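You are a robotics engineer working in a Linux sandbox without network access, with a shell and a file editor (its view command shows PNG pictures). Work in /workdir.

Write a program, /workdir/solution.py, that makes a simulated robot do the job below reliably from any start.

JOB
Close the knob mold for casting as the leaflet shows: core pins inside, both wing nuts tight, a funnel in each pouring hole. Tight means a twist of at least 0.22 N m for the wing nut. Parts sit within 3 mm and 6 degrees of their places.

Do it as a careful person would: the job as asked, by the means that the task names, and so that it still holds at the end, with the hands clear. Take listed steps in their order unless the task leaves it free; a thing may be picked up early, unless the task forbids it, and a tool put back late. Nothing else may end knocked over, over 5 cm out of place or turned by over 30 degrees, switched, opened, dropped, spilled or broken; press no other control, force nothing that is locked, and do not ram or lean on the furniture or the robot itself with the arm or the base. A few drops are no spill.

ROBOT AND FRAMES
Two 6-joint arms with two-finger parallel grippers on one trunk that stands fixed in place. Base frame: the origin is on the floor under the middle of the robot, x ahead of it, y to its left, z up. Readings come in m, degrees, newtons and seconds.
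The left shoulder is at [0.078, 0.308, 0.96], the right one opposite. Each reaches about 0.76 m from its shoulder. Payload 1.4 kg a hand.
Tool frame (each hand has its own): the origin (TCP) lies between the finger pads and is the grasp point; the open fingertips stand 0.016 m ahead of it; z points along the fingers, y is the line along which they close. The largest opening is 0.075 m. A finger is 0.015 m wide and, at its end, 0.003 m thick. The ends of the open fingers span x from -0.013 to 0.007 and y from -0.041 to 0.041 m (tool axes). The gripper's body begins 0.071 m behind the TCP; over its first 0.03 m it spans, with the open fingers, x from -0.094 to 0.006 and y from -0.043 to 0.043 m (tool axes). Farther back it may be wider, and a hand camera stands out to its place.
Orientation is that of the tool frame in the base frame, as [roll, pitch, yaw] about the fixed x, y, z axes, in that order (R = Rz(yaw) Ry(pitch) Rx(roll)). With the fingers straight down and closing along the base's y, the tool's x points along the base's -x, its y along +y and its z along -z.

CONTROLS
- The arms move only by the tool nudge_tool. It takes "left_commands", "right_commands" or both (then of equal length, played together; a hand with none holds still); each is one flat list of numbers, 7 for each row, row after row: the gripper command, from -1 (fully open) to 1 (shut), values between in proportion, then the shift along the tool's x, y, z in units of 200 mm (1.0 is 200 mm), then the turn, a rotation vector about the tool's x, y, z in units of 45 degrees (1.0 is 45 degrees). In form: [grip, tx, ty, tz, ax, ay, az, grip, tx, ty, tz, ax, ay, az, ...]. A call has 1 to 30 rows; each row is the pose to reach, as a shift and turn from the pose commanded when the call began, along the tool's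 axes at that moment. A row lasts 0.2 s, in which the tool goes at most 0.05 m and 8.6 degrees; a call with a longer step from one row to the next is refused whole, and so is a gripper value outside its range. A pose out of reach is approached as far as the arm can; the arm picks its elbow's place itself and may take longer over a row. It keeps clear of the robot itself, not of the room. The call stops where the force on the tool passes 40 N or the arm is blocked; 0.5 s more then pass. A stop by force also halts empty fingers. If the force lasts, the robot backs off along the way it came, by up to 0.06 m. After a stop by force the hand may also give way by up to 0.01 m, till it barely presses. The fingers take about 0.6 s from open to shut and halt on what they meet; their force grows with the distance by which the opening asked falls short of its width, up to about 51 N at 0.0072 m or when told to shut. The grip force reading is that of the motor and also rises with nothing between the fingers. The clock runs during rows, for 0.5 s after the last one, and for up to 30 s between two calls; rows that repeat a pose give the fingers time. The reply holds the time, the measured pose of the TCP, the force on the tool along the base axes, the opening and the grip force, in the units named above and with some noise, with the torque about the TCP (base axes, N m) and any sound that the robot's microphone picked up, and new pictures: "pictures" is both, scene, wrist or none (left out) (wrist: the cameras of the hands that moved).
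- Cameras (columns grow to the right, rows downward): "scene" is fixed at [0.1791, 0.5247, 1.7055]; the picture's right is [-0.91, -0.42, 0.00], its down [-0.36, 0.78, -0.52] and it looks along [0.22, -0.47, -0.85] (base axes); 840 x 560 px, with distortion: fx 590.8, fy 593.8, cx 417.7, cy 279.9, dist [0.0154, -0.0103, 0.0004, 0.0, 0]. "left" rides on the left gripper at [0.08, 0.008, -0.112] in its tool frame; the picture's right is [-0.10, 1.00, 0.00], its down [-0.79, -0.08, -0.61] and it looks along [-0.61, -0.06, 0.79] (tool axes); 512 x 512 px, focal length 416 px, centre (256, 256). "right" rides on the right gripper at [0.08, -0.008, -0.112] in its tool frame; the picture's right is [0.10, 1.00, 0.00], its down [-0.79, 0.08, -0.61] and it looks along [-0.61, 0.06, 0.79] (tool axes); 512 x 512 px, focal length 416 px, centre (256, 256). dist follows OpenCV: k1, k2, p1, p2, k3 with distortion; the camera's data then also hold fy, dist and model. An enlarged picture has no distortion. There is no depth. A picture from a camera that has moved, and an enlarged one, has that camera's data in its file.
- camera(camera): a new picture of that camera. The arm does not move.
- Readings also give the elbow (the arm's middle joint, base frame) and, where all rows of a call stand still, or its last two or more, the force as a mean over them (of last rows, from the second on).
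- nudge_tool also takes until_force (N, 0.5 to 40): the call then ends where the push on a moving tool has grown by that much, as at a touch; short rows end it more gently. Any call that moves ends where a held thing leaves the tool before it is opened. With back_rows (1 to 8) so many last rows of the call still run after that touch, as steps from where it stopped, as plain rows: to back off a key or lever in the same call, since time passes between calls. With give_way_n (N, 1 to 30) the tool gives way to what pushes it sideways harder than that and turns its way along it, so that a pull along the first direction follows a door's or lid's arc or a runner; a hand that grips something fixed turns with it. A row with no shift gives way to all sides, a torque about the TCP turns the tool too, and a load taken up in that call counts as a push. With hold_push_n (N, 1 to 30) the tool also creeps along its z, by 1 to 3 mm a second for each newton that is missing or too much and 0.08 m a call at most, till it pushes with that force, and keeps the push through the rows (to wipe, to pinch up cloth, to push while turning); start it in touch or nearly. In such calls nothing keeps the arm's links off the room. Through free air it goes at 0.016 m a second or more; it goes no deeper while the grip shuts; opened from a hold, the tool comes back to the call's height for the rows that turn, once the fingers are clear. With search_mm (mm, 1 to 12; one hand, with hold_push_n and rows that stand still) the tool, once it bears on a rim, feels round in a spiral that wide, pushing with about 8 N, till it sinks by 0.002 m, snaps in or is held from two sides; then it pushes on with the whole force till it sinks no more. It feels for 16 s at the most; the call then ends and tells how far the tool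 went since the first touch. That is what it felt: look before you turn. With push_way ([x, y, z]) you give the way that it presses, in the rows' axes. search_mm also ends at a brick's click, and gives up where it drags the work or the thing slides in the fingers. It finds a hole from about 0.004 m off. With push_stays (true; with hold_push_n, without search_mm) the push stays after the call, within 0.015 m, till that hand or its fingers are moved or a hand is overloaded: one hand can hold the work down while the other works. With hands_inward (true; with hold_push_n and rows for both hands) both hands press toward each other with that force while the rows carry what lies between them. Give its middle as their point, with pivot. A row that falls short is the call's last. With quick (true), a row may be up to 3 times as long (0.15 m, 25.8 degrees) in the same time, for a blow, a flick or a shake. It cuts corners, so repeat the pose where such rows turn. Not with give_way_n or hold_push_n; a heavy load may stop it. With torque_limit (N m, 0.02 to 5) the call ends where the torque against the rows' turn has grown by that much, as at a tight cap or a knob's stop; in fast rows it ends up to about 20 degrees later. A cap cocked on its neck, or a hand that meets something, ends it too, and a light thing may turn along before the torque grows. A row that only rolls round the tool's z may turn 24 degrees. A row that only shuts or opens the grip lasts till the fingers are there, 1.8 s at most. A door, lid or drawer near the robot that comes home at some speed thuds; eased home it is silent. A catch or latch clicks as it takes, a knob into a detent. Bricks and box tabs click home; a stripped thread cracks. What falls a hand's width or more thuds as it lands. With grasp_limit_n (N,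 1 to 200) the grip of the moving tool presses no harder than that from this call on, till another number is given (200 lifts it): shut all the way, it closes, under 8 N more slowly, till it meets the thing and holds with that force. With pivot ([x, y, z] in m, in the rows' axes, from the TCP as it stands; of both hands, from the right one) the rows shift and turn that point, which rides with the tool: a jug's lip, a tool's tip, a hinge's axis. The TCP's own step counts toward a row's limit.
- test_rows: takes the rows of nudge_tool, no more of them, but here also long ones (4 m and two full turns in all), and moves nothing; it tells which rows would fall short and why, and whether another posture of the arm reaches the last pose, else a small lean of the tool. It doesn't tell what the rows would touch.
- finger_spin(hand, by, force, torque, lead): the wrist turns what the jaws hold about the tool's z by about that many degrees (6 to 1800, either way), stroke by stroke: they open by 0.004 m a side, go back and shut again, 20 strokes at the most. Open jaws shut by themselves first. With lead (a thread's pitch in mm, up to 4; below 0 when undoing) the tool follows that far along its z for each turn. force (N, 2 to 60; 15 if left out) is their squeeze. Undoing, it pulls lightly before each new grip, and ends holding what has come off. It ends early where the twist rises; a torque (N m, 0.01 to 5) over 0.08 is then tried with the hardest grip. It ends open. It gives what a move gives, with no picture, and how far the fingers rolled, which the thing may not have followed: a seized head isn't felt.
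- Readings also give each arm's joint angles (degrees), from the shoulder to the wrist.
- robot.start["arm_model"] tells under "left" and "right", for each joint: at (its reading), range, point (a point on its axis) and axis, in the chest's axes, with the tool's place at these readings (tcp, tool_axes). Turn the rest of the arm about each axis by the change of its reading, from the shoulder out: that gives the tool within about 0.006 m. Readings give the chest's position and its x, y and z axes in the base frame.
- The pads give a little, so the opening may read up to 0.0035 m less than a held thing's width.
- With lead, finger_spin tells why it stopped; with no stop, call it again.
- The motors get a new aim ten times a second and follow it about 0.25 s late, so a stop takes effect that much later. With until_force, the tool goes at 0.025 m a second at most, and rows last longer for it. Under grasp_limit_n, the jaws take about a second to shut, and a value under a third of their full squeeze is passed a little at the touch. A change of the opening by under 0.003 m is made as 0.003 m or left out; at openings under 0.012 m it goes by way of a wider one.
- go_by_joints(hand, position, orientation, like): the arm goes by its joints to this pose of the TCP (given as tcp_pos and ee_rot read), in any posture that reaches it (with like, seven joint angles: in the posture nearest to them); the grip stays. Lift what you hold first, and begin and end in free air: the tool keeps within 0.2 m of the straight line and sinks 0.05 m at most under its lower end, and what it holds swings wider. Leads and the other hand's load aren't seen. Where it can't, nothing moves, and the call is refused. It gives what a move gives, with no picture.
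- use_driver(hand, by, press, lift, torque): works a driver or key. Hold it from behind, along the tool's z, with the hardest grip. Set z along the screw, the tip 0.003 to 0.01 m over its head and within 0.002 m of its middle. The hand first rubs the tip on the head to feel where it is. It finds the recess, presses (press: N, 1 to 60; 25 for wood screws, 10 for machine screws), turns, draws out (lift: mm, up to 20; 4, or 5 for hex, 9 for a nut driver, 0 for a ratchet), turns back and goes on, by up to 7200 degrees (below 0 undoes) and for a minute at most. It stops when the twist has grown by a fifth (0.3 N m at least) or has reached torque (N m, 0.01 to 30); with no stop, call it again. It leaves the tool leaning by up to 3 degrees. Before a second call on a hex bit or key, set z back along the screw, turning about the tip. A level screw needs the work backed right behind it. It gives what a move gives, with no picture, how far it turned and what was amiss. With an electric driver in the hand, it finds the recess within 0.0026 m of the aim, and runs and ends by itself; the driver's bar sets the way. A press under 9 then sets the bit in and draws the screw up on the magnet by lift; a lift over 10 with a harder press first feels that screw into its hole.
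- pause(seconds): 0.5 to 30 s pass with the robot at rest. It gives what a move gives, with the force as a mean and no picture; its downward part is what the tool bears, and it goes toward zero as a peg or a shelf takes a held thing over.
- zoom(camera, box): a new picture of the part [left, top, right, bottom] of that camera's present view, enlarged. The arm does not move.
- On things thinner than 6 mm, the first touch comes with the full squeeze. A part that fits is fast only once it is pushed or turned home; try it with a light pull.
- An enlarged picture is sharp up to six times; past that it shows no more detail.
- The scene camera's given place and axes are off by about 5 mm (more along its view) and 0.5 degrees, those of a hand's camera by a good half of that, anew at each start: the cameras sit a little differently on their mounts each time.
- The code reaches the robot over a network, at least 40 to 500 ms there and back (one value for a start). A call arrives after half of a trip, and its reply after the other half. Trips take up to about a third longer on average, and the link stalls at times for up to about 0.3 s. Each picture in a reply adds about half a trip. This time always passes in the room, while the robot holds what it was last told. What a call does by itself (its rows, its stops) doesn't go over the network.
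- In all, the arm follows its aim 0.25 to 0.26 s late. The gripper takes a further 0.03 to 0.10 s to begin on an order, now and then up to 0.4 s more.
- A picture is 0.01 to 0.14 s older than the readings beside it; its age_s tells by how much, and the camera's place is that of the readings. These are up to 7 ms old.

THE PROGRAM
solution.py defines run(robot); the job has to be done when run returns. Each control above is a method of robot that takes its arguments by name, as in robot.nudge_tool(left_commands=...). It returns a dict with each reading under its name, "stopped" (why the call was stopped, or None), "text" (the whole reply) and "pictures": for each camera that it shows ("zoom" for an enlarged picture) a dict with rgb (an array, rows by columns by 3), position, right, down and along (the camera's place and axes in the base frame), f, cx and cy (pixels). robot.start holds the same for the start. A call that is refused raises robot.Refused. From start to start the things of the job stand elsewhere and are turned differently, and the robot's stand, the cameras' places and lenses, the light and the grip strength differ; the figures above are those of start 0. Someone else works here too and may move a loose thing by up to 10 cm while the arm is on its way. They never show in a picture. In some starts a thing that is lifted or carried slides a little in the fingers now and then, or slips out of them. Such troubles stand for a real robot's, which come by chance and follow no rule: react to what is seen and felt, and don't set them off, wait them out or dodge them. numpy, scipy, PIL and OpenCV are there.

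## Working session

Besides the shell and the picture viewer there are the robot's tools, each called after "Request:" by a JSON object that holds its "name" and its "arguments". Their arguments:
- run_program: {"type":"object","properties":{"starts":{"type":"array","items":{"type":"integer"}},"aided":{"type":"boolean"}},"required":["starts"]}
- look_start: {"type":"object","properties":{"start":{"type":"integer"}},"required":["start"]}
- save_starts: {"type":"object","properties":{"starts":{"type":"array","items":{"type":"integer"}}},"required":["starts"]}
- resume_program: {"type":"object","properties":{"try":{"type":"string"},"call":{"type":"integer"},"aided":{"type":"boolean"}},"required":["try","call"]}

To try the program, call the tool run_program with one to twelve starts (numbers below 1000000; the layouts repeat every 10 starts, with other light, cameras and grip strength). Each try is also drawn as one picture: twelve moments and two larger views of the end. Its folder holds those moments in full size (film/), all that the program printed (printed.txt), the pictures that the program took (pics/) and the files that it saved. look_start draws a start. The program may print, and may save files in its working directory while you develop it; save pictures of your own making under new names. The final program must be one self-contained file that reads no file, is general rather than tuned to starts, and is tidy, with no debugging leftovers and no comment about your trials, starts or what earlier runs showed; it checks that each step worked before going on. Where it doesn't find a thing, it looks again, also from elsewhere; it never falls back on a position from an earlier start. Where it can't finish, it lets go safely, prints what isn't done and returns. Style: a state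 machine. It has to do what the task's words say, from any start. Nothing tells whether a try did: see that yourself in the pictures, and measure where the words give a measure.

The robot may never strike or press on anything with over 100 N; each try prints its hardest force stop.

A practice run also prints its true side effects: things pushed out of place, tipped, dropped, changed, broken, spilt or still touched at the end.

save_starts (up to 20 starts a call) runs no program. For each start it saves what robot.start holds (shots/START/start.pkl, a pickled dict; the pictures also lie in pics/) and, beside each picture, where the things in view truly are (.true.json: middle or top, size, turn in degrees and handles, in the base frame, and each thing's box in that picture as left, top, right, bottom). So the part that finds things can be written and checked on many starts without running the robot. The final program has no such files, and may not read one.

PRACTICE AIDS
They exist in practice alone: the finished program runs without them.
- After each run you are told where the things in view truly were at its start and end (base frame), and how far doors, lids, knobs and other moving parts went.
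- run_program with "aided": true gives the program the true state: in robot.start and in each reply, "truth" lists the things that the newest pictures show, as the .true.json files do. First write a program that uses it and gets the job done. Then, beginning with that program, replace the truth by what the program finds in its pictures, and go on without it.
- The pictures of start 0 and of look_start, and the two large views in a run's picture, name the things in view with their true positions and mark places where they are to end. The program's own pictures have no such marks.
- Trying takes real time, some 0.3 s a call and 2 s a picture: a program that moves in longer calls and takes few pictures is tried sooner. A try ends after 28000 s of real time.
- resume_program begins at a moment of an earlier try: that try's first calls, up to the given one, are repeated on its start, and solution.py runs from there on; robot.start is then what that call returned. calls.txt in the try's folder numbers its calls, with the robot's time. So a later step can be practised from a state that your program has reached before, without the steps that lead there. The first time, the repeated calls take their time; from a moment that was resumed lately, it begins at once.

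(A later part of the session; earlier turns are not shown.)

Request:
{"name": "run_program", "arguments": {"starts": [110,111,112,113,114,115,116,117,118,119], "aided": true}}

```text
start 110: the program crashed; ended at 249 s after 102 calls; force stops 0; side effects: none; picture: runs/051_start110/film.png
truly, at the start (base frame, m): pink mold half middle [0.387, -0.032, 0.765], turned -30.0 degrees; teal mold half middle [0.666, 0.273, 0.765], turned 137.0 degrees; clamp plate middle [0.635, -0.155, 0.766], turned -90.0 degrees; core pin middle [0.377, 0.13, 0.766], turned -135.0 degrees; small funnel middle [0.414, -0.204, 0.773], turned 139.0 degrees; core pin middle [0.623, 0.017, 0.766], turned -171.0 degrees; small funnel middle [0.368, -0.277, 0.762], turned 20.0 degrees; wing nut middle [0.401, 0.058, 0.759], turned 171.0 degrees; wing nut middle [0.572, 0.176, 0.759], turned 177.0 degrees; clamp base middle [0.525, 0.035, 0.795], turned -90.0 degrees; mold project board middle [0.535, 0.035, 0.755], turned -90.0 degrees
truly, at the end (base frame, m): pink mold half middle [0.387, -0.032, 0.765], turned -30.0 degrees; teal mold half middle [0.666, 0.273, 0.765], turned 137.0 degrees; clamp plate middle [0.635, -0.155, 0.766], turned -90.0 degrees; core pin middle [0.377, 0.13, 0.766], turned -135.0 degrees; small funnel middle [0.414, -0.204, 0.773], turned 139.0 degrees; core pin middle [0.623, 0.017, 0.766], turned -171.0 degrees; small funnel middle [0.368, -0.277, 0.762], turned 20.0 degrees; wing nut middle [0.401, 0.058, 0.759], turned 171.0 degrees; wing nut middle [0.572, 0.176, 0.759], turned 177.0 degrees; clamp base middle [0.525, 0.035, 0.795], turned -90.0 degrees; mold project board middle [0.535, 0.035, 0.755], turned -90.0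 degrees
Traceback (most recent call last):
  File "solution.py", line 2694, in run
    else: Job(robot).run()
          ~~~~~~~~~~~~~~^^
  File "solution.py", line 2418, in run
    self.state = getattr(self, 'do_' + self.state.name.lower())()
                 ~~~~~~~~~~~~~~~~~~~~~~~~~~~~~~~~~~~~~~~~~~~~~~^^
  File "solution.py", line 2515, in do_take
    self.take(leg, T)
    ~~~~~~~~~^^^^^^^^
  File "solution.py", line 2058, in take
    self.straddle(leg, T)
    ~~~~~~~~~~~~~^^^^^^^^
  File "solution.py", line 2044, in straddle
    T = raised(T, -low * max(over - 2 * MM, 0))
                  ^^^^
TypeError: The numpy boolean negative, the `-` operator, is not supported, use the `~` operator or the logical_not function instead.

start 111: the program crashed; ended at 279 s after 99 calls; force stops 0; side effects: none; picture: runs/051_start111/film.png
truly, at the start (base frame, m): pink mold half middle [0.404, 0.001, 0.765], turned 25.0 degrees; teal mold half middle [0.665, 0.045, 0.765], turned -144.0 degrees; clamp plate middle [0.635, -0.155, 0.766], turned -90.0 degrees; core pin middle [0.643, 0.129, 0.766], turned 165.0 degrees; small funnel middle [0.363, -0.295, 0.762], turned 123.0 degrees; core pin middle [0.56, 0.239, 0.766], turned -106.0 degrees; small funnel middle [0.538, -0.286, 0.773], turned -127.0 degrees; wing nut middle [0.402, -0.235, 0.759], turned -90.0 degrees; wing nut middle [0.384, 0.093, 0.759], turned -4.0 degrees; clamp base middle [0.525, 0.035, 0.795], turned -90.0 degrees; mold project board middle [0.535, 0.035, 0.755], turned -90.0 degrees
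truly, at the end (base frame, m): pink mold half middle [0.404, 0.001, 0.765], turned 25.0 degrees; teal mold half middle [0.665, 0.045, 0.765], turned -144.0 degrees; clamp plate middle [0.635, -0.155, 0.766], turned -90.0 degrees; core pin middle [0.643, 0.129, 0.766], turned 165.0 degrees; small funnel middle [0.363, -0.295, 0.762], turned 123.0 degrees; core pin middle [0.56, 0.239, 0.766], turned -106.0 degrees; small funnel middle [0.538, -0.286, 0.773], turned -127.0 degrees; wing nut middle [0.402, -0.235, 0.759], turned -90.0 degrees; wing nut middle [0.384, 0.093, 0.759], turned -4.0 degrees; clamp base middle [0.525, 0.035, 0.795], turned -90.0 degrees; mold project board middle [0.535, 0.035, 0.755], turned -90.0 degrees
Traceback (most recent call last):
  File "solution.py", line 2694, in run
    else: Job(robot).run()
          ~~~~~~~~~~~~~~^^
  File "solution.py", line 2418, in run
    self.state = getattr(self, 'do_' + self.state.name.lower())()
                 ~~~~~~~~~~~~~~~~~~~~~~~~~~~~~~~~~~~~~~~~~~~~~~^^
  File "solution.py", line 2515, in do_take
    self.take(leg, T)
    ~~~~~~~~~^^^^^^^^
  File "solution.py", line 2058, in take
    self.straddle(leg, T)
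    ~~~~~~~~~~~~~^^^^^^^^
  File "solution.py", line 2044, in straddle
    T = raised(T, -low * max(over - 2 * MM, 0))
                  ^^^^
TypeError: The numpy boolean negative, the `-` operator, is not supported, use the `~` operator or the logical_not function instead.

start 112: the program crashed; ended at 348 s after 119 calls; force stops 0; side effects: none; picture: runs/051_start112/film.png
truly, at the start (base frame, m): pink mold half middle [0.411, 0.344, 0.765], turned 24.0 degrees; teal mold half middle [0.641, 0.076, 0.765], turned -86.0 degrees; clamp plate middle [0.635, -0.105, 0.766], turned -90.0 degrees; core pin middle [0.507, 0.29, 0.766], turned -55.0 degrees; small funnel middle [0.363, 0.1, 0.762], turned 158.0 degrees; core pin middle [0.383, -0.014, 0.766], turned -57.0 degrees; small funnel middle [0.568, -0.176, 0.773], turned -63.0 degrees; wing nut middle [0.389, -0.072, 0.759], turned -121.0 degrees; wing nut middle [0.38, -0.139, 0.759], turned -114.0 degrees; clamp base middle [0.525, 0.085, 0.795], turned -90.0 degrees; mold project board middle [0.535, 0.085, 0.755], turned -90.0 degrees
truly, at the end (base frame, m): pink mold half middle [0.411, 0.344, 0.765], turned 24.0 degrees; teal mold half middle [0.641, 0.076, 0.765], turned -86.0 degrees; clamp plate middle [0.635, -0.105, 0.766], turned -90.0 degrees; core pin middle [0.507, 0.29, 0.766], turned -55.0 degrees; small funnel middle [0.363, 0.1, 0.762], turned 158.0 degrees; core pin middle [0.383, -0.014, 0.766], turned -57.0 degrees; small funnel middle [0.568, -0.176, 0.773], turned -63.0 degrees; wing nut middle [0.389, -0.072, 0.759], turned -121.0 degrees; clamp base middle [0.525, 0.085, 0.795], turned -90.0 degrees; mold project board middle [0.535, 0.085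, 0.755], turned -90.0 degrees; shirt basket middle [0.72, 0.59, 0.765], turned -90.0 degrees; purple t-shirt middle [0.725, 0.594, 0.775], its own corners (two of the hem, then the upper outer ends) [[0.768, 0.594, 0.745], [0.725, 0.61, 0.745], [0.676, 0.674, 0.745], [0.736, 0.488, 0.747]], the middle of its top edge [0.675, 0.569, 0.745], 20% lying open
Traceback (most recent call last):
  File "solution.py", line 2694, in run
    else: Job(robot).run()
          ~~~~~~~~~~~~~~^^
  File "solution.py", line 2418, in run
    self.state = getattr(self, 'do_' + self.state.name.lower())()
                 ~~~~~~~~~~~~~~~~~~~~~~~~~~~~~~~~~~~~~~~~~~~~~~^^
  File "solution.py", line 2515, in do_take
    self.take(leg, T)
    ~~~~~~~~~^^^^^^^^
  File "solution.py", line 2058, in take
    self.straddle(leg, T)
    ~~~~~~~~~~~~~^^^^^^^^
  File "solution.py", line 2044, in straddle
    T = raised(T, -low * max(over - 2 * MM, 0))
                  ^^^^
TypeError: The numpy boolean negative, the `-` operator, is not supported, use the `~` operator or the logical_not function instead.

start 113: the program crashed; ended at 304 s after 107 calls; force stops 0; side effects: none; picture: runs/051_start113/film.png
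truly, at the start (base frame, m): pink mold half middle [0.308, 0.387, 0.765], turned -128.0 degrees; teal mold half middle [0.496, 0.318, 0.765], turned 50.0 degrees; clamp plate middle [0.535, -0.105, 0.766], turned -90.0 degrees; core pin middle [0.315, 0.077, 0.766], turned -64.0 degrees; small funnel middle [0.472, -0.176, 0.773], turned 168.0 degrees; core pin middle [0.309, 0.018, 0.766], turned 14.0 degrees; small funnel middle [0.332, -0.265, 0.752], turned -27.0 degrees; wing nut middle [0.323, 0.154, 0.759], turned -154.0 degrees; wing nut middle [0.61, 0.069, 0.751], turned -59.0 degrees; clamp base middle [0.425, 0.085, 0.795], turned -90.0 degrees; mold project board middle [0.435, 0.085, 0.755], turned -90.0 degrees
truly, at the end (base frame, m): pink mold half middle [0.308, 0.387, 0.765], turned -128.0 degrees; teal mold half middle [0.496, 0.318, 0.765], turned 50.0 degrees; clamp plate middle [0.535, -0.105, 0.766], turned -90.0 degrees; core pin middle [0.315, 0.077, 0.766], turned -64.0 degrees; small funnel middle [0.472, -0.176, 0.773], turned 168.0 degrees; core pin middle [0.309, 0.018, 0.766], turned 14.0 degrees; small funnel middle [0.332, -0.265, 0.752], turned -27.0 degrees; wing nut middle [0.325, 0.155, 0.759], turned -154.0 degrees; wing nut middle [0.603, 0.044, 0.751], turned -72.0 degrees; mold leaflet middle [0.764, 0.072, 0.873], turned -87.0 degrees; mold project board middle [0.435, 0.085, 0.755], turned -90.0 degrees; clamp base middle [0.425, 0.085, 0.795], turned -90.0 degrees
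Traceback (most recent call last):
  File "solution.py", line 2694, in run
    else: Job(robot).run()
          ~~~~~~~~~~~~~~^^
  File "solution.py", line 2418, in run
    self.state = getattr(self, 'do_' + self.state.name.lower())()
                 ~~~~~~~~~~~~~~~~~~~~~~~~~~~~~~~~~~~~~~~~~~~~~~^^
  File "solution.py", line 2515, in do_take
    self.take(leg, T)
    ~~~~~~~~~^^^^^^^^
  File "solution.py", line 2058, in take
    self.straddle(leg, T)
    ~~~~~~~~~~~~~^^^^^^^^
  File "solution.py", line 2044, in straddle
    T = raised(T, -low * max(over - 2 * MM, 0))
                  ^^^^
TypeError: The numpy boolean negative, the `-` operator, is not supported, use the `~` operator or the logical_not function instead.

start 114: the program crashed; ended at 318 s after 105 calls; force stops 0; side effects: none; picture: runs/051_start114/film.png
truly, at the start (base frame, m): pink mold half middle [0.508, 0.24, 0.765], turned 98.0 degrees; teal mold half middle [0.631, 0.214, 0.765], turned -88.0 degrees; clamp plate middle [0.585, -0.155, 0.766], turned -90.0 degrees; core pin middle [0.557, 0.33, 0.766], turned 19.0 degrees; small funnel middle [0.38, -0.288, 0.773], turned -21.0 degrees; core pin middle [0.419, 0.311, 0.766], turned -153.0 degrees; small funnel middle [0.394, -0.028, 0.773], turned -61.0 degrees; wing nut middle [0.344, 0.047, 0.759], turned 87.0 degrees; wing nut middle [0.57, 0.003, 0.759], turned -41.0 degrees; clamp base middle [0.475, 0.035, 0.795], turned -90.0 degrees; mold project board middle [0.485, 0.035, 0.755], turned -90.0 degrees
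truly, at the end (base frame, m): pink mold half middle [0.508, 0.24, 0.765], turned 98.0 degrees; teal mold half middle [0.631, 0.214, 0.765], turned -88.0 degrees; clamp plate middle [0.585, -0.155, 0.766], turned -90.0 degrees; core pin middle [0.557, 0.33, 0.766], turned 19.0 degrees; small funnel middle [0.38, -0.288, 0.773], turned -21.0 degrees; core pin middle [0.419, 0.311, 0.766], turned -153.0 degrees; small funnel middle [0.394, -0.028, 0.773], turned -61.0 degrees; wing nut middle [0.344, 0.047, 0.759], turned 87.0 degrees; wing nut middle [0.57, 0.003, 0.759], turned -41.0 degrees; clamp base middle [0.475, 0.035, 0.795], turned -90.0 degrees; mold project board middle [0.485, 0.035, 0.755], turned -90.0 degrees; mold leaflet middle [0.806, -0.021, 0.873], turned -94.0 degrees
Traceback (most recent call last):
  File "solution.py", line 2694, in run
    else: Job(robot).run()
          ~~~~~~~~~~~~~~^^
  File "solution.py", line 2418, in run
    self.state = getattr(self, 'do_' + self.state.name.lower())()
                 ~~~~~~~~~~~~~~~~~~~~~~~~~~~~~~~~~~~~~~~~~~~~~~^^
  File "solution.py", line 2515, in do_take
    self.take(leg, T)
    ~~~~~~~~~^^^^^^^^
  File "solution.py", line 2058, in take
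    self.straddle(leg, T)
    ~~~~~~~~~~~~~^^^^^^^^
  File "solution.py", line 2044, in straddle
    T = raised(T, -low * max(over - 2 * MM, 0))
                  ^^^^
TypeError: The numpy boolean negative, the `-` operator, is not supported, use the `~` operator or the logical_not function instead.

start 115: the program crashed; ended at 264 s after 79 calls; force stops 0; side effects: none; picture: runs/051_start115/film.png
truly, at the start (base frame, m): pink mold half middle [0.388, 0.114, 0.765], turned -1.0 degrees; teal mold half middle [0.455, 0.315, 0.765], turned -128.0 degrees; clamp plate middle [0.635, -0.155, 0.766], turned -90.0 degrees; core pin middle [0.396, -0.068, 0.766], turned 49.0 degrees; small funnel middle [0.394, -0.245, 0.773], turned -17.0 degrees; core pin middle [0.406, -0.031, 0.766], turned -24.0 degrees; small funnel middle [0.439, 0.032, 0.773], turned -125.0 degrees; wing nut middle [0.648, -0.023, 0.759], turned 28.0 degrees; wing nut middle [0.365, 0.028, 0.751], turned -24.0 degrees; clamp base middle [0.525, 0.035, 0.795], turned -90.0 degrees; mold project board middle [0.535, 0.035, 0.755], turned -90.0 degrees
truly, at the end (base frame, m): pink mold half middle [0.388, 0.114, 0.765], turned 0.0 degrees; teal mold half middle [0.455, 0.315, 0.765], turned -128.0 degrees; clamp plate middle [0.635, -0.155, 0.766], turned -90.0 degrees; core pin middle [0.396, -0.068, 0.766], turned 50.0 degrees; small funnel middle [0.394, -0.245, 0.773], turned -17.0 degrees; core pin middle [0.406, -0.031, 0.766], turned -24.0 degrees; small funnel middle [0.439, 0.032, 0.773], turned -125.0 degrees; wing nut middle [0.656, 0.048, 0.758], turned -7.0 degrees; wing nut middle [0.365, 0.028, 0.751], turned -24.0 degrees; clamp base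 middle [0.525, 0.035, 0.795], turned -90.0 degrees; mold project board middle [0.535, 0.035, 0.755], turned -90.0 degrees; mold leaflet middle [0.815, 0.049, 0.873], turned -90.0 degrees
Traceback (most recent call last):
  File "solution.py", line 2694, in run
    else: Job(robot).run()
          ~~~~~~~~~~~~~~^^
  File "solution.py", line 2418, in run
    self.state = getattr(self, 'do_' + self.state.name.lower())()
                 ~~~~~~~~~~~~~~~~~~~~~~~~~~~~~~~~~~~~~~~~~~~~~~^^
  File "solution.py", line 2515, in do_take
    self.take(leg, T)
    ~~~~~~~~~^^^^^^^^
  File "solution.py", line 2058, in take
    self.straddle(leg, T)
    ~~~~~~~~~~~~~^^^^^^^^
  File "solution.py", line 2044, in straddle
    T = raised(T, -low * max(over - 2 * MM, 0))
                  ^^^^
TypeError: The numpy boolean negative, the `-` operator, is not supported, use the `~` operator or the logical_not function instead.

start 116: the program crashed; ended at 273 s after 82 calls; force stops 0; side effects: none; picture: runs/051_start116/film.png
truly, at the start (base frame, m): pink mold half middle [0.458, 0.388, 0.765], turned 126.0 degrees; teal mold half middle [0.573, 0.245, 0.765], turned 73.0 degrees; clamp plate middle [0.535, -0.005, 0.766], turned -90.0 degrees; core pin middle [0.53, 0.483, 0.766], turned 121.0 degrees; small funnel middle [0.444, -0.063, 0.773], turned 97.0 degrees; core pin middle [0.454, 0.501, 0.766], turned 146.0 degrees; small funnel middle [0.41, -0.135, 0.773], turned -102.0 degrees; wing nut middle [0.329, 0.154, 0.759], turned -79.0 degrees; wing nut middle [0.267, 0.209, 0.75], turned 25.0 degrees; clamp base middle [0.425, 0.185, 0.795], turned -90.0 degrees; mold project board middle [0.435, 0.185, 0.755], turned -90.0 degrees
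truly, at the end (base frame, m): pink mold half middle [0.458, 0.388, 0.765], turned 126.0 degrees; teal mold half middle [0.573, 0.245, 0.765], turned 73.0 degrees; clamp plate middle [0.535, -0.005, 0.766], turned -90.0 degrees; core pin middle [0.53, 0.483, 0.766], turned 121.0 degrees; small funnel middle [0.444, -0.063, 0.773], turned 97.0 degrees; core pin middle [0.454, 0.501, 0.766], turned 146.0 degrees; small funnel middle [0.41, -0.135, 0.773], turned -102.0 degrees; wing nut middle [0.328, 0.157, 0.759], turned -79.0 degrees; wing nut middle [0.258, 0.143, 0.748], turned 3.0 degrees; clamp base middle [0.425, 0.185, 0.795], turned -90.0 degrees; mold project board middle [0.435, 0.185, 0.755], turned -90.0 degrees; shirt basket middle [0.62, 0.69, 0.765], turned -90.0 degrees; purple t-shirt middle [0.624, 0.694, 0.775], its own corners (two of the hem, then the upper outer ends) [[0.668, 0.694, 0.745], [0.625, 0.71, 0.745], [0.576, 0.774, 0.745], [0.635, 0.588, 0.747]], the middle of its top edge [0.574, 0.67, 0.745], 20% lying open; mold leaflet middle [0.773, 0.159, 0.873], turned -85.0 degrees; green t-shirt middle [0.615, -0.324, 0.775], its own corners (two of the hem, then the upper outer ends) [[0.572, -0.324, 0.745], [0.615, -0.34, 0.745], [0.664, -0.404, 0.745], [0.604, -0.218, 0.747]], the middle of its top edge [0.666, -0.299, 0.745], 20% lying open; shirt basket middle [0.62, -0.32, 0.765], turned -90.0 degrees
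Traceback (most recent call last):
  File "solution.py", line 2694, in run
    else: Job(robot).run()
          ~~~~~~~~~~~~~~^^
  File "solution.py", line 2418, in run
    self.state = getattr(self, 'do_' + self.state.name.lower())()
                 ~~~~~~~~~~~~~~~~~~~~~~~~~~~~~~~~~~~~~~~~~~~~~~^^
  File "solution.py", line 2515, in do_take
    self.take(leg, T)
    ~~~~~~~~~^^^^^^^^
  File "solution.py", line 2058, in take
    self.straddle(leg, T)
    ~~~~~~~~~~~~~^^^^^^^^
  File "solution.py", line 2044, in straddle
    T = raised(T, -low * max(over - 2 * MM, 0))
                  ^^^^
TypeError: The numpy boolean negative, the `-` operator, is not supported, use the `~` operator or the logical_not function instead.

start 117: the program crashed; ended at 255 s after 95 calls; force stops 0; side effects: none; picture: runs/051_start117/film.png
truly, at the start (base frame, m): pink mold half middle [0.245, 0.315, 0.765], turned 51.0 degrees; teal mold half middle [0.507, 0.372, 0.765], turned -13.0 degrees; clamp plate middle [0.485, -0.105, 0.766], turned -90.0 degrees; core pin middle [0.417, 0.311, 0.766], turned -25.0 degrees; small funnel middle [0.387, -0.221, 0.773], turned -106.0 degrees; core pin middle [0.242, 0.13, 0.766], turned -57.0 degrees; small funnel middle [0.216, 0.028, 0.762], turned 160.0 degrees; wing nut middle [0.304, -0.131, 0.759], turned -162.0 degrees; wing nut middle [0.271, 0.084, 0.759], turned -11.0 degrees; clamp base middle [0.375, 0.085, 0.795], turned -90.0 degrees; mold project board middle [0.385, 0.085, 0.755], turned -90.0 degrees; mold leaflet middle [0.691, -0.016, 0.873], turned -82.0 degrees
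truly, at the end (base frame, m): pink mold half middle [0.245, 0.315, 0.765], turned 51.0 degrees; teal mold half middle [0.507, 0.372, 0.765], turned -13.0 degrees; clamp plate middle [0.485, -0.105, 0.766], turned -90.0 degrees; core pin middle [0.417, 0.311, 0.766], turned -25.0 degrees; small funnel middle [0.387, -0.221, 0.773], turned -106.0 degrees; core pin middle [0.242, 0.13, 0.766], turned -57.0 degrees; small funnel middle [0.216, 0.028, 0.762], turned 160.0 degrees; wing nut middle [0.304, -0.131, 0.759], turned -162.0 degrees; wing nut middle [0.271, 0.084, 0.759], turned -11.0 degrees; clamp base middle [0.375, 0.085, 0.795], turned -90.0 degrees; mold project board middle [0.385, 0.085, 0.755], turned -90.0 degrees; green t-shirt middle [0.565, -0.424, 0.775], its own corners (two of the hem, then the upper outer ends) [[0.522, -0.424, 0.745], [0.565, -0.44, 0.745], [0.614, -0.504, 0.745], [0.554, -0.318, 0.747]], the middle of its top edge [0.615, -0.399, 0.745], 20% lying open; shirt basket middle [0.57, -0.42, 0.765], turned -90.0 degrees; shirt basket middle [0.57, 0.59, 0.765], turned -90.0 degrees; purple t-shirt middle [0.575, 0.594, 0.775], its own corners (two of the hem, then the upper outer ends) [[0.618, 0.594, 0.745], [0.575, 0.61, 0.745], [0.526, 0.674, 0.745], [0.586, 0.488, 0.747]], the middle of its top edge [0.525, 0.569, 0.745], 20% lying open
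Traceback (most recent call last):
  File "solution.py", line 2694, in run
    else: Job(robot).run()
          ~~~~~~~~~~~~~~^^
  File "solution.py", line 2418, in run
    self.state = getattr(self, 'do_' + self.state.name.lower())()
                 ~~~~~~~~~~~~~~~~~~~~~~~~~~~~~~~~~~~~~~~~~~~~~~^^
  File "solution.py", line 2515, in do_take
    self.take(leg, T)
    ~~~~~~~~~^^^^^^^^
  File "solution.py", line 2058, in take
    self.straddle(leg, T)
    ~~~~~~~~~~~~~^^^^^^^^
  File "solution.py", line 2044, in straddle
    T = raised(T, -low * max(over - 2 * MM, 0))
                  ^^^^
TypeError: The numpy boolean negative, the `-` operator, is not supported, use the `~` operator or the logical_not function instead.

start 118: the program crashed; ended at 248 s after 75 calls; force stops 0; side effects: none; picture: runs/051_start118/film.png
truly, at the start (base frame, m): pink mold half middle [0.284, 0.476, 0.765], turned -120.0 degrees; teal mold half middle [0.425, 0.409, 0.765], turned 177.0 degrees; clamp plate middle [0.485, -0.005, 0.766], turned -90.0 degrees; core pin middle [0.574, 0.346, 0.746], turned 89.0 degrees; small funnel middle [0.552, 0.012, 0.762], turned 79.0 degrees; core pin middle [0.467, 0.223, 0.766], turned -44.0 degrees; small funnel middle [0.553, -0.075, 0.762], turned -5.0 degrees; wing nut middle [0.336, 0.001, 0.759], turned 61.0 degrees; wing nut middle [0.419, -0.05, 0.759], turned -9.0 degrees; clamp base middle [0.375, 0.185, 0.795], turned -90.0 degrees; mold project board middle [0.385, 0.185, 0.755], turned -90.0 degrees; green t-shirt middle [0.565, -0.324, 0.775], its own corners (two of the hem, then the upper outer ends) [[0.522, -0.324, 0.745], [0.565, -0.34, 0.745], [0.614, -0.404, 0.745], [0.554, -0.218, 0.747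]], the middle of its top edge [0.615, -0.299, 0.745], 20% lying open; shirt basket middle [0.57, -0.32, 0.765], turned -90.0 degrees; mold leaflet middle [0.693, 0.238, 0.873], turned -91.0 degrees
truly, at the end (base frame, m): pink mold half middle [0.284, 0.476, 0.765], turned -120.0 degrees; teal mold half middle [0.425, 0.409, 0.765], turned 177.0 degrees; clamp plate middle [0.485, -0.005, 0.766], turned -90.0 degrees; core pin middle [0.574, 0.346, 0.746], turned 89.0 degrees; core pin middle [0.467, 0.223, 0.766], turned -44.0 degrees; wing nut middle [0.336, 0.001, 0.759], turned 61.0 degrees; wing nut middle [0.419, -0.05, 0.759], turned -9.0 degrees; clamp base middle [0.375, 0.185, 0.795], turned -90.0 degrees; mold project board middle [0.385, 0.185, 0.755], turned -90.0 degrees; green t-shirt middle [0.565, -0.324, 0.775], its own corners (two of the hem, then the upper outer ends) [[0.522, -0.324, 0.745], [0.565, -0.34, 0.745], [0.614, -0.404, 0.745], [0.554, -0.218, 0.747]], the middle of its top edge [0.615, -0.299, 0.745], 20% lying open; shirt basket middle [0.57, 0.69, 0.765], turned -90.0 degrees; purple t-shirt middle [0.575, 0.694, 0.775], its own corners (two of the hem, then the upper outer ends) [[0.618, 0.694, 0.745], [0.575, 0.71, 0.745], [0.526, 0.774, 0.745], [0.586, 0.588, 0.747]], the middle of its top edge [0.525, 0.669, 0.745], 20% lying open; shirt basket middle [0.57, -0.32, 0.765], turned -90.0 degrees
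Traceback (most recent call last):
  File "solution.py", line 2694, in run
    else: Job(robot).run()
          ~~~~~~~~~~~~~~^^
  File "solution.py", line 2418, in run
    self.state = getattr(self, 'do_' + self.state.name.lower())()
                 ~~~~~~~~~~~~~~~~~~~~~~~~~~~~~~~~~~~~~~~~~~~~~~^^
  File "solution.py", line 2515, in do_take
    self.take(leg, T)
    ~~~~~~~~~^^^^^^^^
  File "solution.py", line 2058, in take
    self.straddle(leg, T)
    ~~~~~~~~~~~~~^^^^^^^^
  File "solution.py", line 2044, in straddle
    T = raised(T, -low * max(over - 2 * MM, 0))
                  ^^^^
TypeError: The numpy boolean negative, the `-` operator, is not supported, use the `~` operator or the logical_not function instead.

start 119: the program crashed; ended at 229 s after 75 calls; force stops 0; side effects: none; picture: runs/051_start119/film.png
truly, at the start (base frame, m): pink mold half middle [0.416, 0.362, 0.765], turned -178.0 degrees; teal mold half middle [0.568, 0.155, 0.765], turned 90.0 degrees; clamp plate middle [0.535, -0.155, 0.766], turned -90.0 degrees; core pin middle [0.504, -0.031, 0.766], turned 89.0 degrees; small funnel middle [0.385, -0.13, 0.773], turned -165.0 degrees; core pin middle [0.507, 0.148, 0.766], turned -50.0 degrees; small funnel middle [0.249, -0.256, 0.752], turned 93.0 degrees; wing nut middle [0.437, -0.122, 0.759], turned -98.0 degrees; wing nut middle [0.341, 0.008, 0.759], turned 31.0 degrees; clamp base middle [0.425, 0.035, 0.795], turned -90.0 degrees; mold project board middle [0.435, 0.035, 0.755], turned -90.0 degrees; mold leaflet middle [0.721, 0.12, 0.873], turned -92.0 degrees; green t-shirt middle [0.616, -0.474, 0.775], its own corners (two of the hem, then the upper outer ends) [[0.572, -0.474, 0.745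], [0.615, -0.49, 0.745], [0.664, -0.554, 0.745], [0.605, -0.368, 0.747]], the middle of its top edge [0.666, -0.449, 0.745], 20% lying open
truly, at the end (base frame, m): pink mold half middle [0.416, 0.362, 0.765], turned -178.0 degrees; teal mold half middle [0.568, 0.155, 0.765], turned 90.0 degrees; clamp plate middle [0.535, -0.155, 0.766], turned -90.0 degrees; core pin middle [0.504, -0.031, 0.766], turned 89.0 degrees; core pin middle [0.507, 0.148, 0.766], turned -50.0 degrees; small funnel middle [0.249, -0.256, 0.752], turned 93.0 degrees; wing nut middle [0.341, 0.008, 0.759], turned 31.0 degrees; shirt basket middle [0.62, 0.54, 0.765], turned -90.0 degrees; purple t-shirt middle [0.625, 0.544, 0.775], its own corners (two of the hem, then the upper outer ends) [[0.668, 0.544, 0.745], [0.625, 0.56, 0.745], [0.576, 0.624, 0.745], [0.635, 0.438, 0.747]], the middle of its top edge [0.574, 0.52, 0.745], 20% lying open; clamp base middle [0.425, 0.035, 0.795], turned -90.0 degrees; mold project board middle [0.435, 0.035, 0.755], turned -90.0 degrees; mold leaflet middle [0.721, 0.12, 0.873], turned -92.0 degrees; green t-shirt middle [0.616, -0.474, 0.775], its own corners (two of the hem, then the upper outer ends) [[0.572, -0.474, 0.745], [0.615, -0.49, 0.745], [0.664, -0.554, 0.745], [0.605, -0.368, 0.747]], the middle of its top edge [0.666, -0.449, 0.745], 20% lying open; shirt basket middle [0.62, -0.47, 0.765], turned -90.0 degrees
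Traceback (most recent call last):
  File "solution.py", line 2694, in run
    else: Job(robot).run()
          ~~~~~~~~~~~~~~^^
  File "solution.py", line 2418, in run
    self.state = getattr(self, 'do_' + self.state.name.lower())()
                 ~~~~~~~~~~~~~~~~~~~~~~~~~~~~~~~~~~~~~~~~~~~~~~^^
  File "solution.py", line 2515, in do_take
    self.take(leg, T)
    ~~~~~~~~~^^^^^^^^
  File "solution.py", line 2058, in take
    self.straddle(leg, T)
    ~~~~~~~~~~~~~^^^^^^^^
  File "solution.py", line 2044, in straddle
    T = raised(T, -low * max(over - 2 * MM, 0))
                  ^^^^
TypeError: The numpy boolean negative, the `-` operator, is not supported, use the `~` operator or the logical_not function instead.
```

```bash
cd /workdir && grep -n "raised(T, -low" -B30 -A30 src/n_bench.py
```

```text
178-        grasps = [*thing.kind.grasps, Grasp(inv(hold), leg.grasp.width, leg.grasp.opening, 0, leg.final, leg.grasp.up)]
179-        outset = np.full((2, len(grasps)), np.inf)
180-        outset[self.arms.index(leg.arm), -1] = 0
181-        return plan_carry(self.arms, relief, thing.kind, grasps, outset, self.goal(thing.kind, relief, grasps, 1.5 * MM), True)
182-
183-    # -- taking up and letting go
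184-
185-    def approach(self, leg):
186-        """Go over a thing and look at it. Returns where to close the fingers, or None if the plan no longer fits."""
187-        arm, thing, pose, kind = leg.arm, leg.thing, leg.start, leg.thing.kind
188-        arm.grip = 1 - 2 * leg.grasp.opening / 0.075
189-        self.travel(arm, raised(pose @ leg.grasp.pose, 0.05))
190-        if not self.spot(arm, thing, 0.02):
191-            self.lose(thing)
192-            raise Setback(f'the {kind.name} is not where it was')
193-        now = min(kind.equals(thing.pose), key=lambda P: norm(gap(P, pose)[3:]))
194-        if kind.round and tilt(thing.pose) < 25 * DEG:
195-            now = upright(kind, pose, thing.pose)
196-        change = gap(now @ shift(*kind.middle), pose @ shift(*kind.middle))
197-        note('approach', change, 'lean', 180 - tilt(now @ leg.grasp.pose) / DEG)
198-        if norm(change[:2]) > 12 * MM or norm(change[3:]) > 10 * DEG or arm.room(now @ leg.grasp.pose) < DEG:
199-            return None
200-        thing.pose = now if kind.round else min(thing.pose @ kind.twins, key=lambda P: norm(gap(P, now)[3:]))
201-        return now @ leg.grasp.pose
202-
203-    def straddle(self, leg, T):
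204-        """Bring the open fingers round a thing. A low grasp is surest with the tips touching down."""
205-        arm, relief = leg.arm, self.relief(leg.thing)
206-        over = relief.gaps(raised(T, relief.lift(leg.thing))[None], gripper_points(leg.grasp.opening))[0, 0]
207-        low = over < (7 if leg.thing.kind is NUT and leg.grasp.width > 0.03 else 3) * MM
208:        T = raised(T, -low * max(over - 2 * MM, 0))
209-        arm.glide(raised(T, 0.03))
210-        arm.reach(raised(T, 7 * MM * low), 1.5 * MM)
211-        if low:
212-            arm.glide(raised(T, -2 * MM), 4 * MM, free=False)
213-        miss = gap(arm.pose(), T)
214-        note('straddle', low, miss, arm.value('ft_force').tolist())
215-        if norm(miss[:2]) > 4.5 * MM or abs(miss[2]) > (6.5 if low else 4.5) * MM:
216-            raise Setback(f'the fingers did not get to the {leg.thing.kind.name}')
217-
218-    def take(self, leg, T):
219-        """Pinch a thing and lift it. A small one that is caught in some other way is kept, in a rough grasp."""
220-        arm, thing = leg.arm, leg.thing
221-        self.grasped.append((arm, T))
222-        self.straddle(leg, T)
223-        arm.set_opening(0)
224-        note('closed', arm.opening(), arm.value('finger_force'), gap(arm.pose(), T))
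225-        if not leg.grasp.holds(arm.opening()):
226-            alone = np.isfinite(self.relief(thing).crowding(raised(arm.pose(), 3 * MM)[None], round(arm.opening(), 3)))
227-            if not (thing.kind.small and arm.opening() > 5 * MM and alone):
228-                arm.set_opening(max(leg.grasp.opening, arm.opening() + 6 * MM))
229-                raise Setback(f'the fingers missed the {thing.kind.name}')
230-            note('ODD grasp')
231-            opening = max(leg.grasp.opening, round(arm.opening(), 3) + 8 * MM)
232-            leg.grasp, leg.final = Grasp(leg.grasp.pose, arm.opening(), opening, up=thing.pose[2, :3]), False
233-        hold = inv(arm.pose()) @ thing.pose
234-        hold[1, 3] -= (inv(arm.pose()) @ T)[1, 3]
235-        arm.load = thing, hold
236-        arm.aim_gain[:] = 0.8
237-        arm.glide(raised(arm.pose(), 0.05))
238-        thing.pose = arm.pose() @ hold
```

```bash
cd /workdir && wc -l src/*.py && diff -r src_050 src | wc -l && cat mk.sh main.py
```

```text
   104 src/a_geo.py
   150 src/b_shape.py
   130 src/c_parts.py
   214 src/d_view.py
   167 src/e_kinds.py
    94 src/f_kin.py
   214 src/g_arm.py
   104 src/h_room.py
   144 src/i_plan.py
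   286 src/k_cell.py
   229 src/l_find.py
   377 src/n_bench.py
   164 src/p_nuts.py
   229 src/q_job.py
  2606 total
190
#!/bin/bash
cd /workdir && cat src/[a-y]_*.py devkit.py mlib.py "$@" > solution.py && python3 -c "import solution"
_run=Job.run
def _wrap(name):
    f=getattr(Job,name)
    def g(self):
        save(self,'c%d'%_T['calls']) if name in('do_choose',) and not _T.get('replay') else None
        return f(self)
    setattr(Job,name,g)
_wrap('do_choose')
def run(robot):
    robot=Spy(robot)
    if RESUME: job=restore(robot,RESUME); job.state=State.CHOOSE; job.run()
    else: Job(robot).run()
    note('END')
RESUME=None
```

```bash
cd /workdir && sed -i 's/T = raised(T, -low \* max(over - 2 \* MM, 0))/T = raised(T, min(2 * MM - over, 0)) if low else T/' src/n_bench.py && diff -r src_050 src
```

```text
diff -r src_050/a_geo.py src/a_geo.py
0a1
> from collections import Counter
diff -r src_050/c_parts.py src/c_parts.py
11c11
<     return Shape(0.7).lathe([(3.8, STUD_TOP - 11), (3.8, STUD_TOP - 1), (2.95, STUD_TOP)], rings=(0, 0.5, 1))
---
>     return Shape(0.7).lathe([(4, STUD_TOP - 9), (4, STUD_TOP - 1.4), (3, STUD_TOP)], rings=(0, 1, 1))
20c20
<         shape.lathe([(3.8, BASE_TOP + 6.5), (3.8, STUD_TOP - 1), (2.95, STUD_TOP)], x, rings=(0, 0, 1))
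---
>         shape.lathe([(4, BASE_TOP + 6.5), (4, STUD_TOP - 1.4), (3, STUD_TOP)], x, rings=(0, 0, 1))
diff -r src_050/e_kinds.py src/e_kinds.py
65,66c65,67
<     def scooped(self, slant, height, yaws=range(0, 360, 15)):
<         """Add rough grasps for the part lying at a slant, aimed at a height on its axis; at yaw 0 they close across that."""
---
>     def scooped(self, slant, height, yaws=range(0, 360, 15), tips=2.5, core=None):
>         """Add rough grasps for the part lying at a slant, aimed at a height on its axis, with the fingertips so far
>         over the floor. At yaw 0 they close across that axis. They span the whole part, or only a core of some width."""
70,72c71,73
<             width = 2 * np.abs((apply(rest, self.corners) - aim) @ tool_turn(yaw + 90)[:3, 1]).max()
<             pose = shift(*aim) @ shift(z=(2.5 + abs(pitch) / 15) * MM) @ tool_turn(yaw + 90, pitch) @ shift(z=-14.5 * MM)
<             self._offer(Grasp(inv(rest) @ pose, width, 0.008 * np.ceil(width / 0.008 + 1), 5, False, rest[2, :3]))
---
>             width = core * MM if core else 2 * np.abs((apply(rest, self.corners) - aim) @ tool_turn(yaw + 90)[:3, 1]).max()
>             pose = shift(*aim) @ shift(z=(tips + abs(pitch) / 15) * MM) @ tool_turn(yaw + 90, pitch) @ shift(z=-14.5 * MM)
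>             self._offer(Grasp(inv(rest) @ pose, width, 0.008 * np.ceil(width / 0.008 + 1), 5, False, rest[2, :3]), 1.5)
139,140c140,141
< PINK = Kind('pink mold half', pink_shape(), 2).clasped(56, [7], (0, -22, 22, -43, 43), 7).rests_at(0)
< TEAL = Kind('teal mold half', teal_shape(), 2).clasped(56, [6], (0, -22, 22, -43, 43), 8).rests_at(0)
---
> PINK = Kind('pink mold half', pink_shape(), 2).clasped(56, [7, 11], (0, -22, 22, -43, 43, -48, 48), 7).rests_at(0)
> TEAL = Kind('teal mold half', teal_shape(), 2).clasped(56, [6, 12], (0, -22, 22, -43, 43, -48, 48), 8).rests_at(0)
148a150
> NUT.scooped(90, 5.4, (90, 270), 10.5, 11).scooped(90, 5.4, (90, 270), 6, 11).scooped(117, 5.4, (90, 270), 8, 17)
diff -r src_050/i_plan.py src/i_plan.py
123c123
<     best = np.inf, None
---
>     best, outlook = (np.inf, None), prospect(np.zeros(3))
142,143c142,143
<         if cost < best[0]:
<             best = min(best, (cost + 20 * length + prospect(length * way), push), key=lambda option: option[0])
---
>         if cost < best[0] and (after := prospect(length * way)) < max(outlook + 2, 30):
>             best = min(best, (cost + 20 * length + after, push), key=lambda option: option[0])
diff -r src_050/n_bench.py src/n_bench.py
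37c37
<             there = raised(T, 32 * MM)
---
>             there = raised(T @ shift(x=-10 * MM * (self.kind is NUT)), 32 * MM)
58,59c58,59
<         fit = best_of(fit_pose([view], self.STUD, foot @ shift(x, y), spread((1, 1, 0.01), 0.01), MM, None, foot)
<                       for x, y in product((-0.7 * MM, 0, 0.7 * MM), repeat=2))
---
>         fit = best_of(fit_pose([view], self.STUD, foot @ shift(x, y), spread((1, 1, 0.01), 0.01), 0.8 * MM)
>                       for x, y in product(np.arange(-3, 4) * MM, repeat=2))
62c62
<         if fit.support > 0.5 and norm(gap(fit.pose, foot)[:2]) < 2 * MM:
---
>         if fit.support > 0.66 and fit.count > 30:
117c117,118
<         self.lost_at = None
---
>         self.lost_at = None     # where a thing that is missing was last seen
>         self.doubted = False    # whether a mishap may have shifted something on the mold
134a136,137
>         if thing.kind is NUT and np.ptp(relief.top(thing.corners(3 * MM))) > 6 * MM:        # a wing may be too low to catch
>             station.costs += [20 * (grasp.width > 0.03) for grasp in NUT.grasps]
175c178
<         grasps = [*thing.kind.grasps, Grasp(inv(hold), leg.grasp.width, leg.grasp.opening)]
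---
>         grasps = [*thing.kind.grasps, Grasp(inv(hold), leg.grasp.width, leg.grasp.opening, 0, leg.final, leg.grasp.up)]
203c206,208
<         low = relief.gaps(raised(T, relief.lift(leg.thing))[None], gripper_points(leg.grasp.opening))[0, 0] < 3 * MM
---
>         over = relief.gaps(raised(T, relief.lift(leg.thing))[None], gripper_points(leg.grasp.opening))[0, 0]
>         low = over < (7 if leg.thing.kind is NUT and leg.grasp.width > 0.03 else 3) * MM
>         T = raised(T, min(2 * MM - over, 0)) if low else T
213a219
>         """Pinch a thing and lift it. A small one that is caught in some other way is kept, in a rough grasp."""
220,221c226,232
<             arm.set_opening(max(leg.grasp.opening, arm.opening() + 6 * MM))
<             raise Setback(f'the fingers missed the {thing.kind.name}')
---
>             alone = np.isfinite(self.relief(thing).crowding(raised(arm.pose(), 3 * MM)[None], round(arm.opening(), 3)))
>             if not (thing.kind.small and arm.opening() > 5 * MM and alone):
>                 arm.set_opening(max(leg.grasp.opening, arm.opening() + 6 * MM))
>                 raise Setback(f'the fingers missed the {thing.kind.name}')
>             note('ODD grasp')
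>             opening = max(leg.grasp.opening, round(arm.opening(), 3) + 8 * MM)
>             leg.grasp, leg.final = Grasp(leg.grasp.pose, arm.opening(), opening, up=thing.pose[2, :3]), False
diff -r src_050/p_nuts.py src/p_nuts.py
18,19c18,20
<         self.run_in = set()     # nuts that are down at the plate
<         self.snug = set()       # nuts that have begun to resist
---
>         self.spells = Counter()     # how often each nut has been given a run of strokes
>         self.run_in = set()         # nuts that are down at the plate
>         self.snug = set()           # nuts that have begun to resist
45c46,48
<         """A fit of a nut on its stud, in the base's frame, from where the hand is."""
---
>         """A fit of a nut on its stud, in the base's frame, from where the hand is.
> 
>         Its distance is judged both by its size and by where the line of sight meets the stud."""
56,57c59,61
<         height = on_base[2, 3] + ray[2] * np.dot(nut.seat[:2, 3] - on_base[:2, 3], ray[:2]) / max(ray[:2] @ ray[:2], 1e-3)
<         note('nut', fit.support, (on_base[:3, 3] / MM).round(1).tolist(), height / MM, heading(on_base[:3, 0]) / DEG)
---
>         deeper = np.dot(nut.seat[:2, 3] - on_base[:2, 3], ray[:2]) / (ray[:2] @ ray[:2] + 0.15 * ray @ ray)
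>         *across, height = on_base[:3, 3] + deeper * ray
>         note('nut', fit.support, (on_base[:3, 3] / MM).round(1).tolist(), height / MM, (nut.seat[:3, 3] / MM).round(1).tolist(), heading(on_base[:3, 0]) / DEG)
60c64,66
<         seat = frame(flat(on_base)[:3, :3], (*nut.seat[:2, 3], np.clip(height, self.LOWEST, highest)))
---
>         lowest = min(max(self.LOWEST, nut.seat[2, 3] - MM), highest)
>         across = nut.seat[:2, 3] + np.clip(0.5 * (across - nut.seat[:2, 3]), -MM, MM)
>         seat = frame(flat(on_base)[:3, :3], (*across, np.clip(height, lowest, highest)))
72c78
<             if nut.seat[2, 3] > self.THREADED:
---
>             if self.doubted or nut.seat[2, 3] > self.THREADED:
99,100c105
<         height = nut.seat[2, 3] + 8 * MM
<         poses = self.engage(arm, nut, height)
---
>         poses = self.engage(arm, nut, nut.seat[2, 3] + 8 * MM)
104c109,110
<             last, poses = poses[-1], self.circuit(arm, nut, height - count * self.PITCH / 2)
---
>             nut.seat = raised(nut.seat, -self.PITCH / 2)
>             last, poses = poses[-1], self.circuit(arm, nut, nut.seat[2, 3] + 8 * MM)
diff -r src_050/q_job.py src/q_job.py
33c33
<         self.tight = self.doubted = self.audited = False
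---
>         self.tight = self.audited = False
85c85,86
<         kind = self.due()
---
>         kind, nuts = self.due(), self.seated(NUT)
>         self.tight &= kind in (FUNNEL, None)
94c95
<             if set(self.seated(NUT)) - self.run_in:
---
>             if any(not self.spells[nut] or kind is not NUT and nut not in self.run_in for nut in nuts):
132c133
<         leg = self.leg
---
>         leg, planned = self.leg, self.leg.grasp
138c139
<         if not leg.final:
---
>         if not leg.final and leg.grasp is planned:
155c156,157
<         nut = next(nut for nut in self.seated(NUT) if nut not in self.run_in)
---
>         """A few strokes for the higher nut. One that ran down alone would tip the plate."""
>         nut = max(set(self.seated(NUT)) - self.run_in, key=lambda nut: (not self.spells[nut], nut.seat[2, 3]))
157,168c159,173
<         for _ in range(5):
<             strokes = int((nut.seat[2, 3] - self.LOWEST - 0.8 * MM) / (self.PITCH / 2))
<             met = strokes < 1
<             if not met:
<                 met = self.run_down(arm, nut, min(strokes, 6))
<                 self.spot_nut(arm, nut)
<             if met and nut.seat[2, 3] < self.THREADED:
<                 self.run_in.add(nut)
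<                 return State.CHOOSE
<         if nut.seat[2, 3] > self.THREADED + 1.5 * MM:
<             nut.seat = None
<         raise Setback('a wing nut does not run down its stud')
---
>         self.spells[nut] += 1
>         strokes = int((nut.seat[2, 3] - self.LOWEST - 0.8 * MM) / (self.PITCH / 2))
>         met = strokes < 1
>         if not met:
>             met = self.run_down(arm, nut, min(strokes, 6))
>             self.spot_nut(arm, nut)
>         spent = self.spells[nut] > 4
>         if (met or spent) and nut.seat[2, 3] < self.THREADED:
>             self.run_in.add(nut)
>         elif spent:
>             if nut.seat[2, 3] > self.THREADED + 1.5 * MM:
>                 nut.seat = None
>                 del self.spells[nut]
>             raise Setback('a wing nut does not run down its stud')
>         return State.CHOOSE
```

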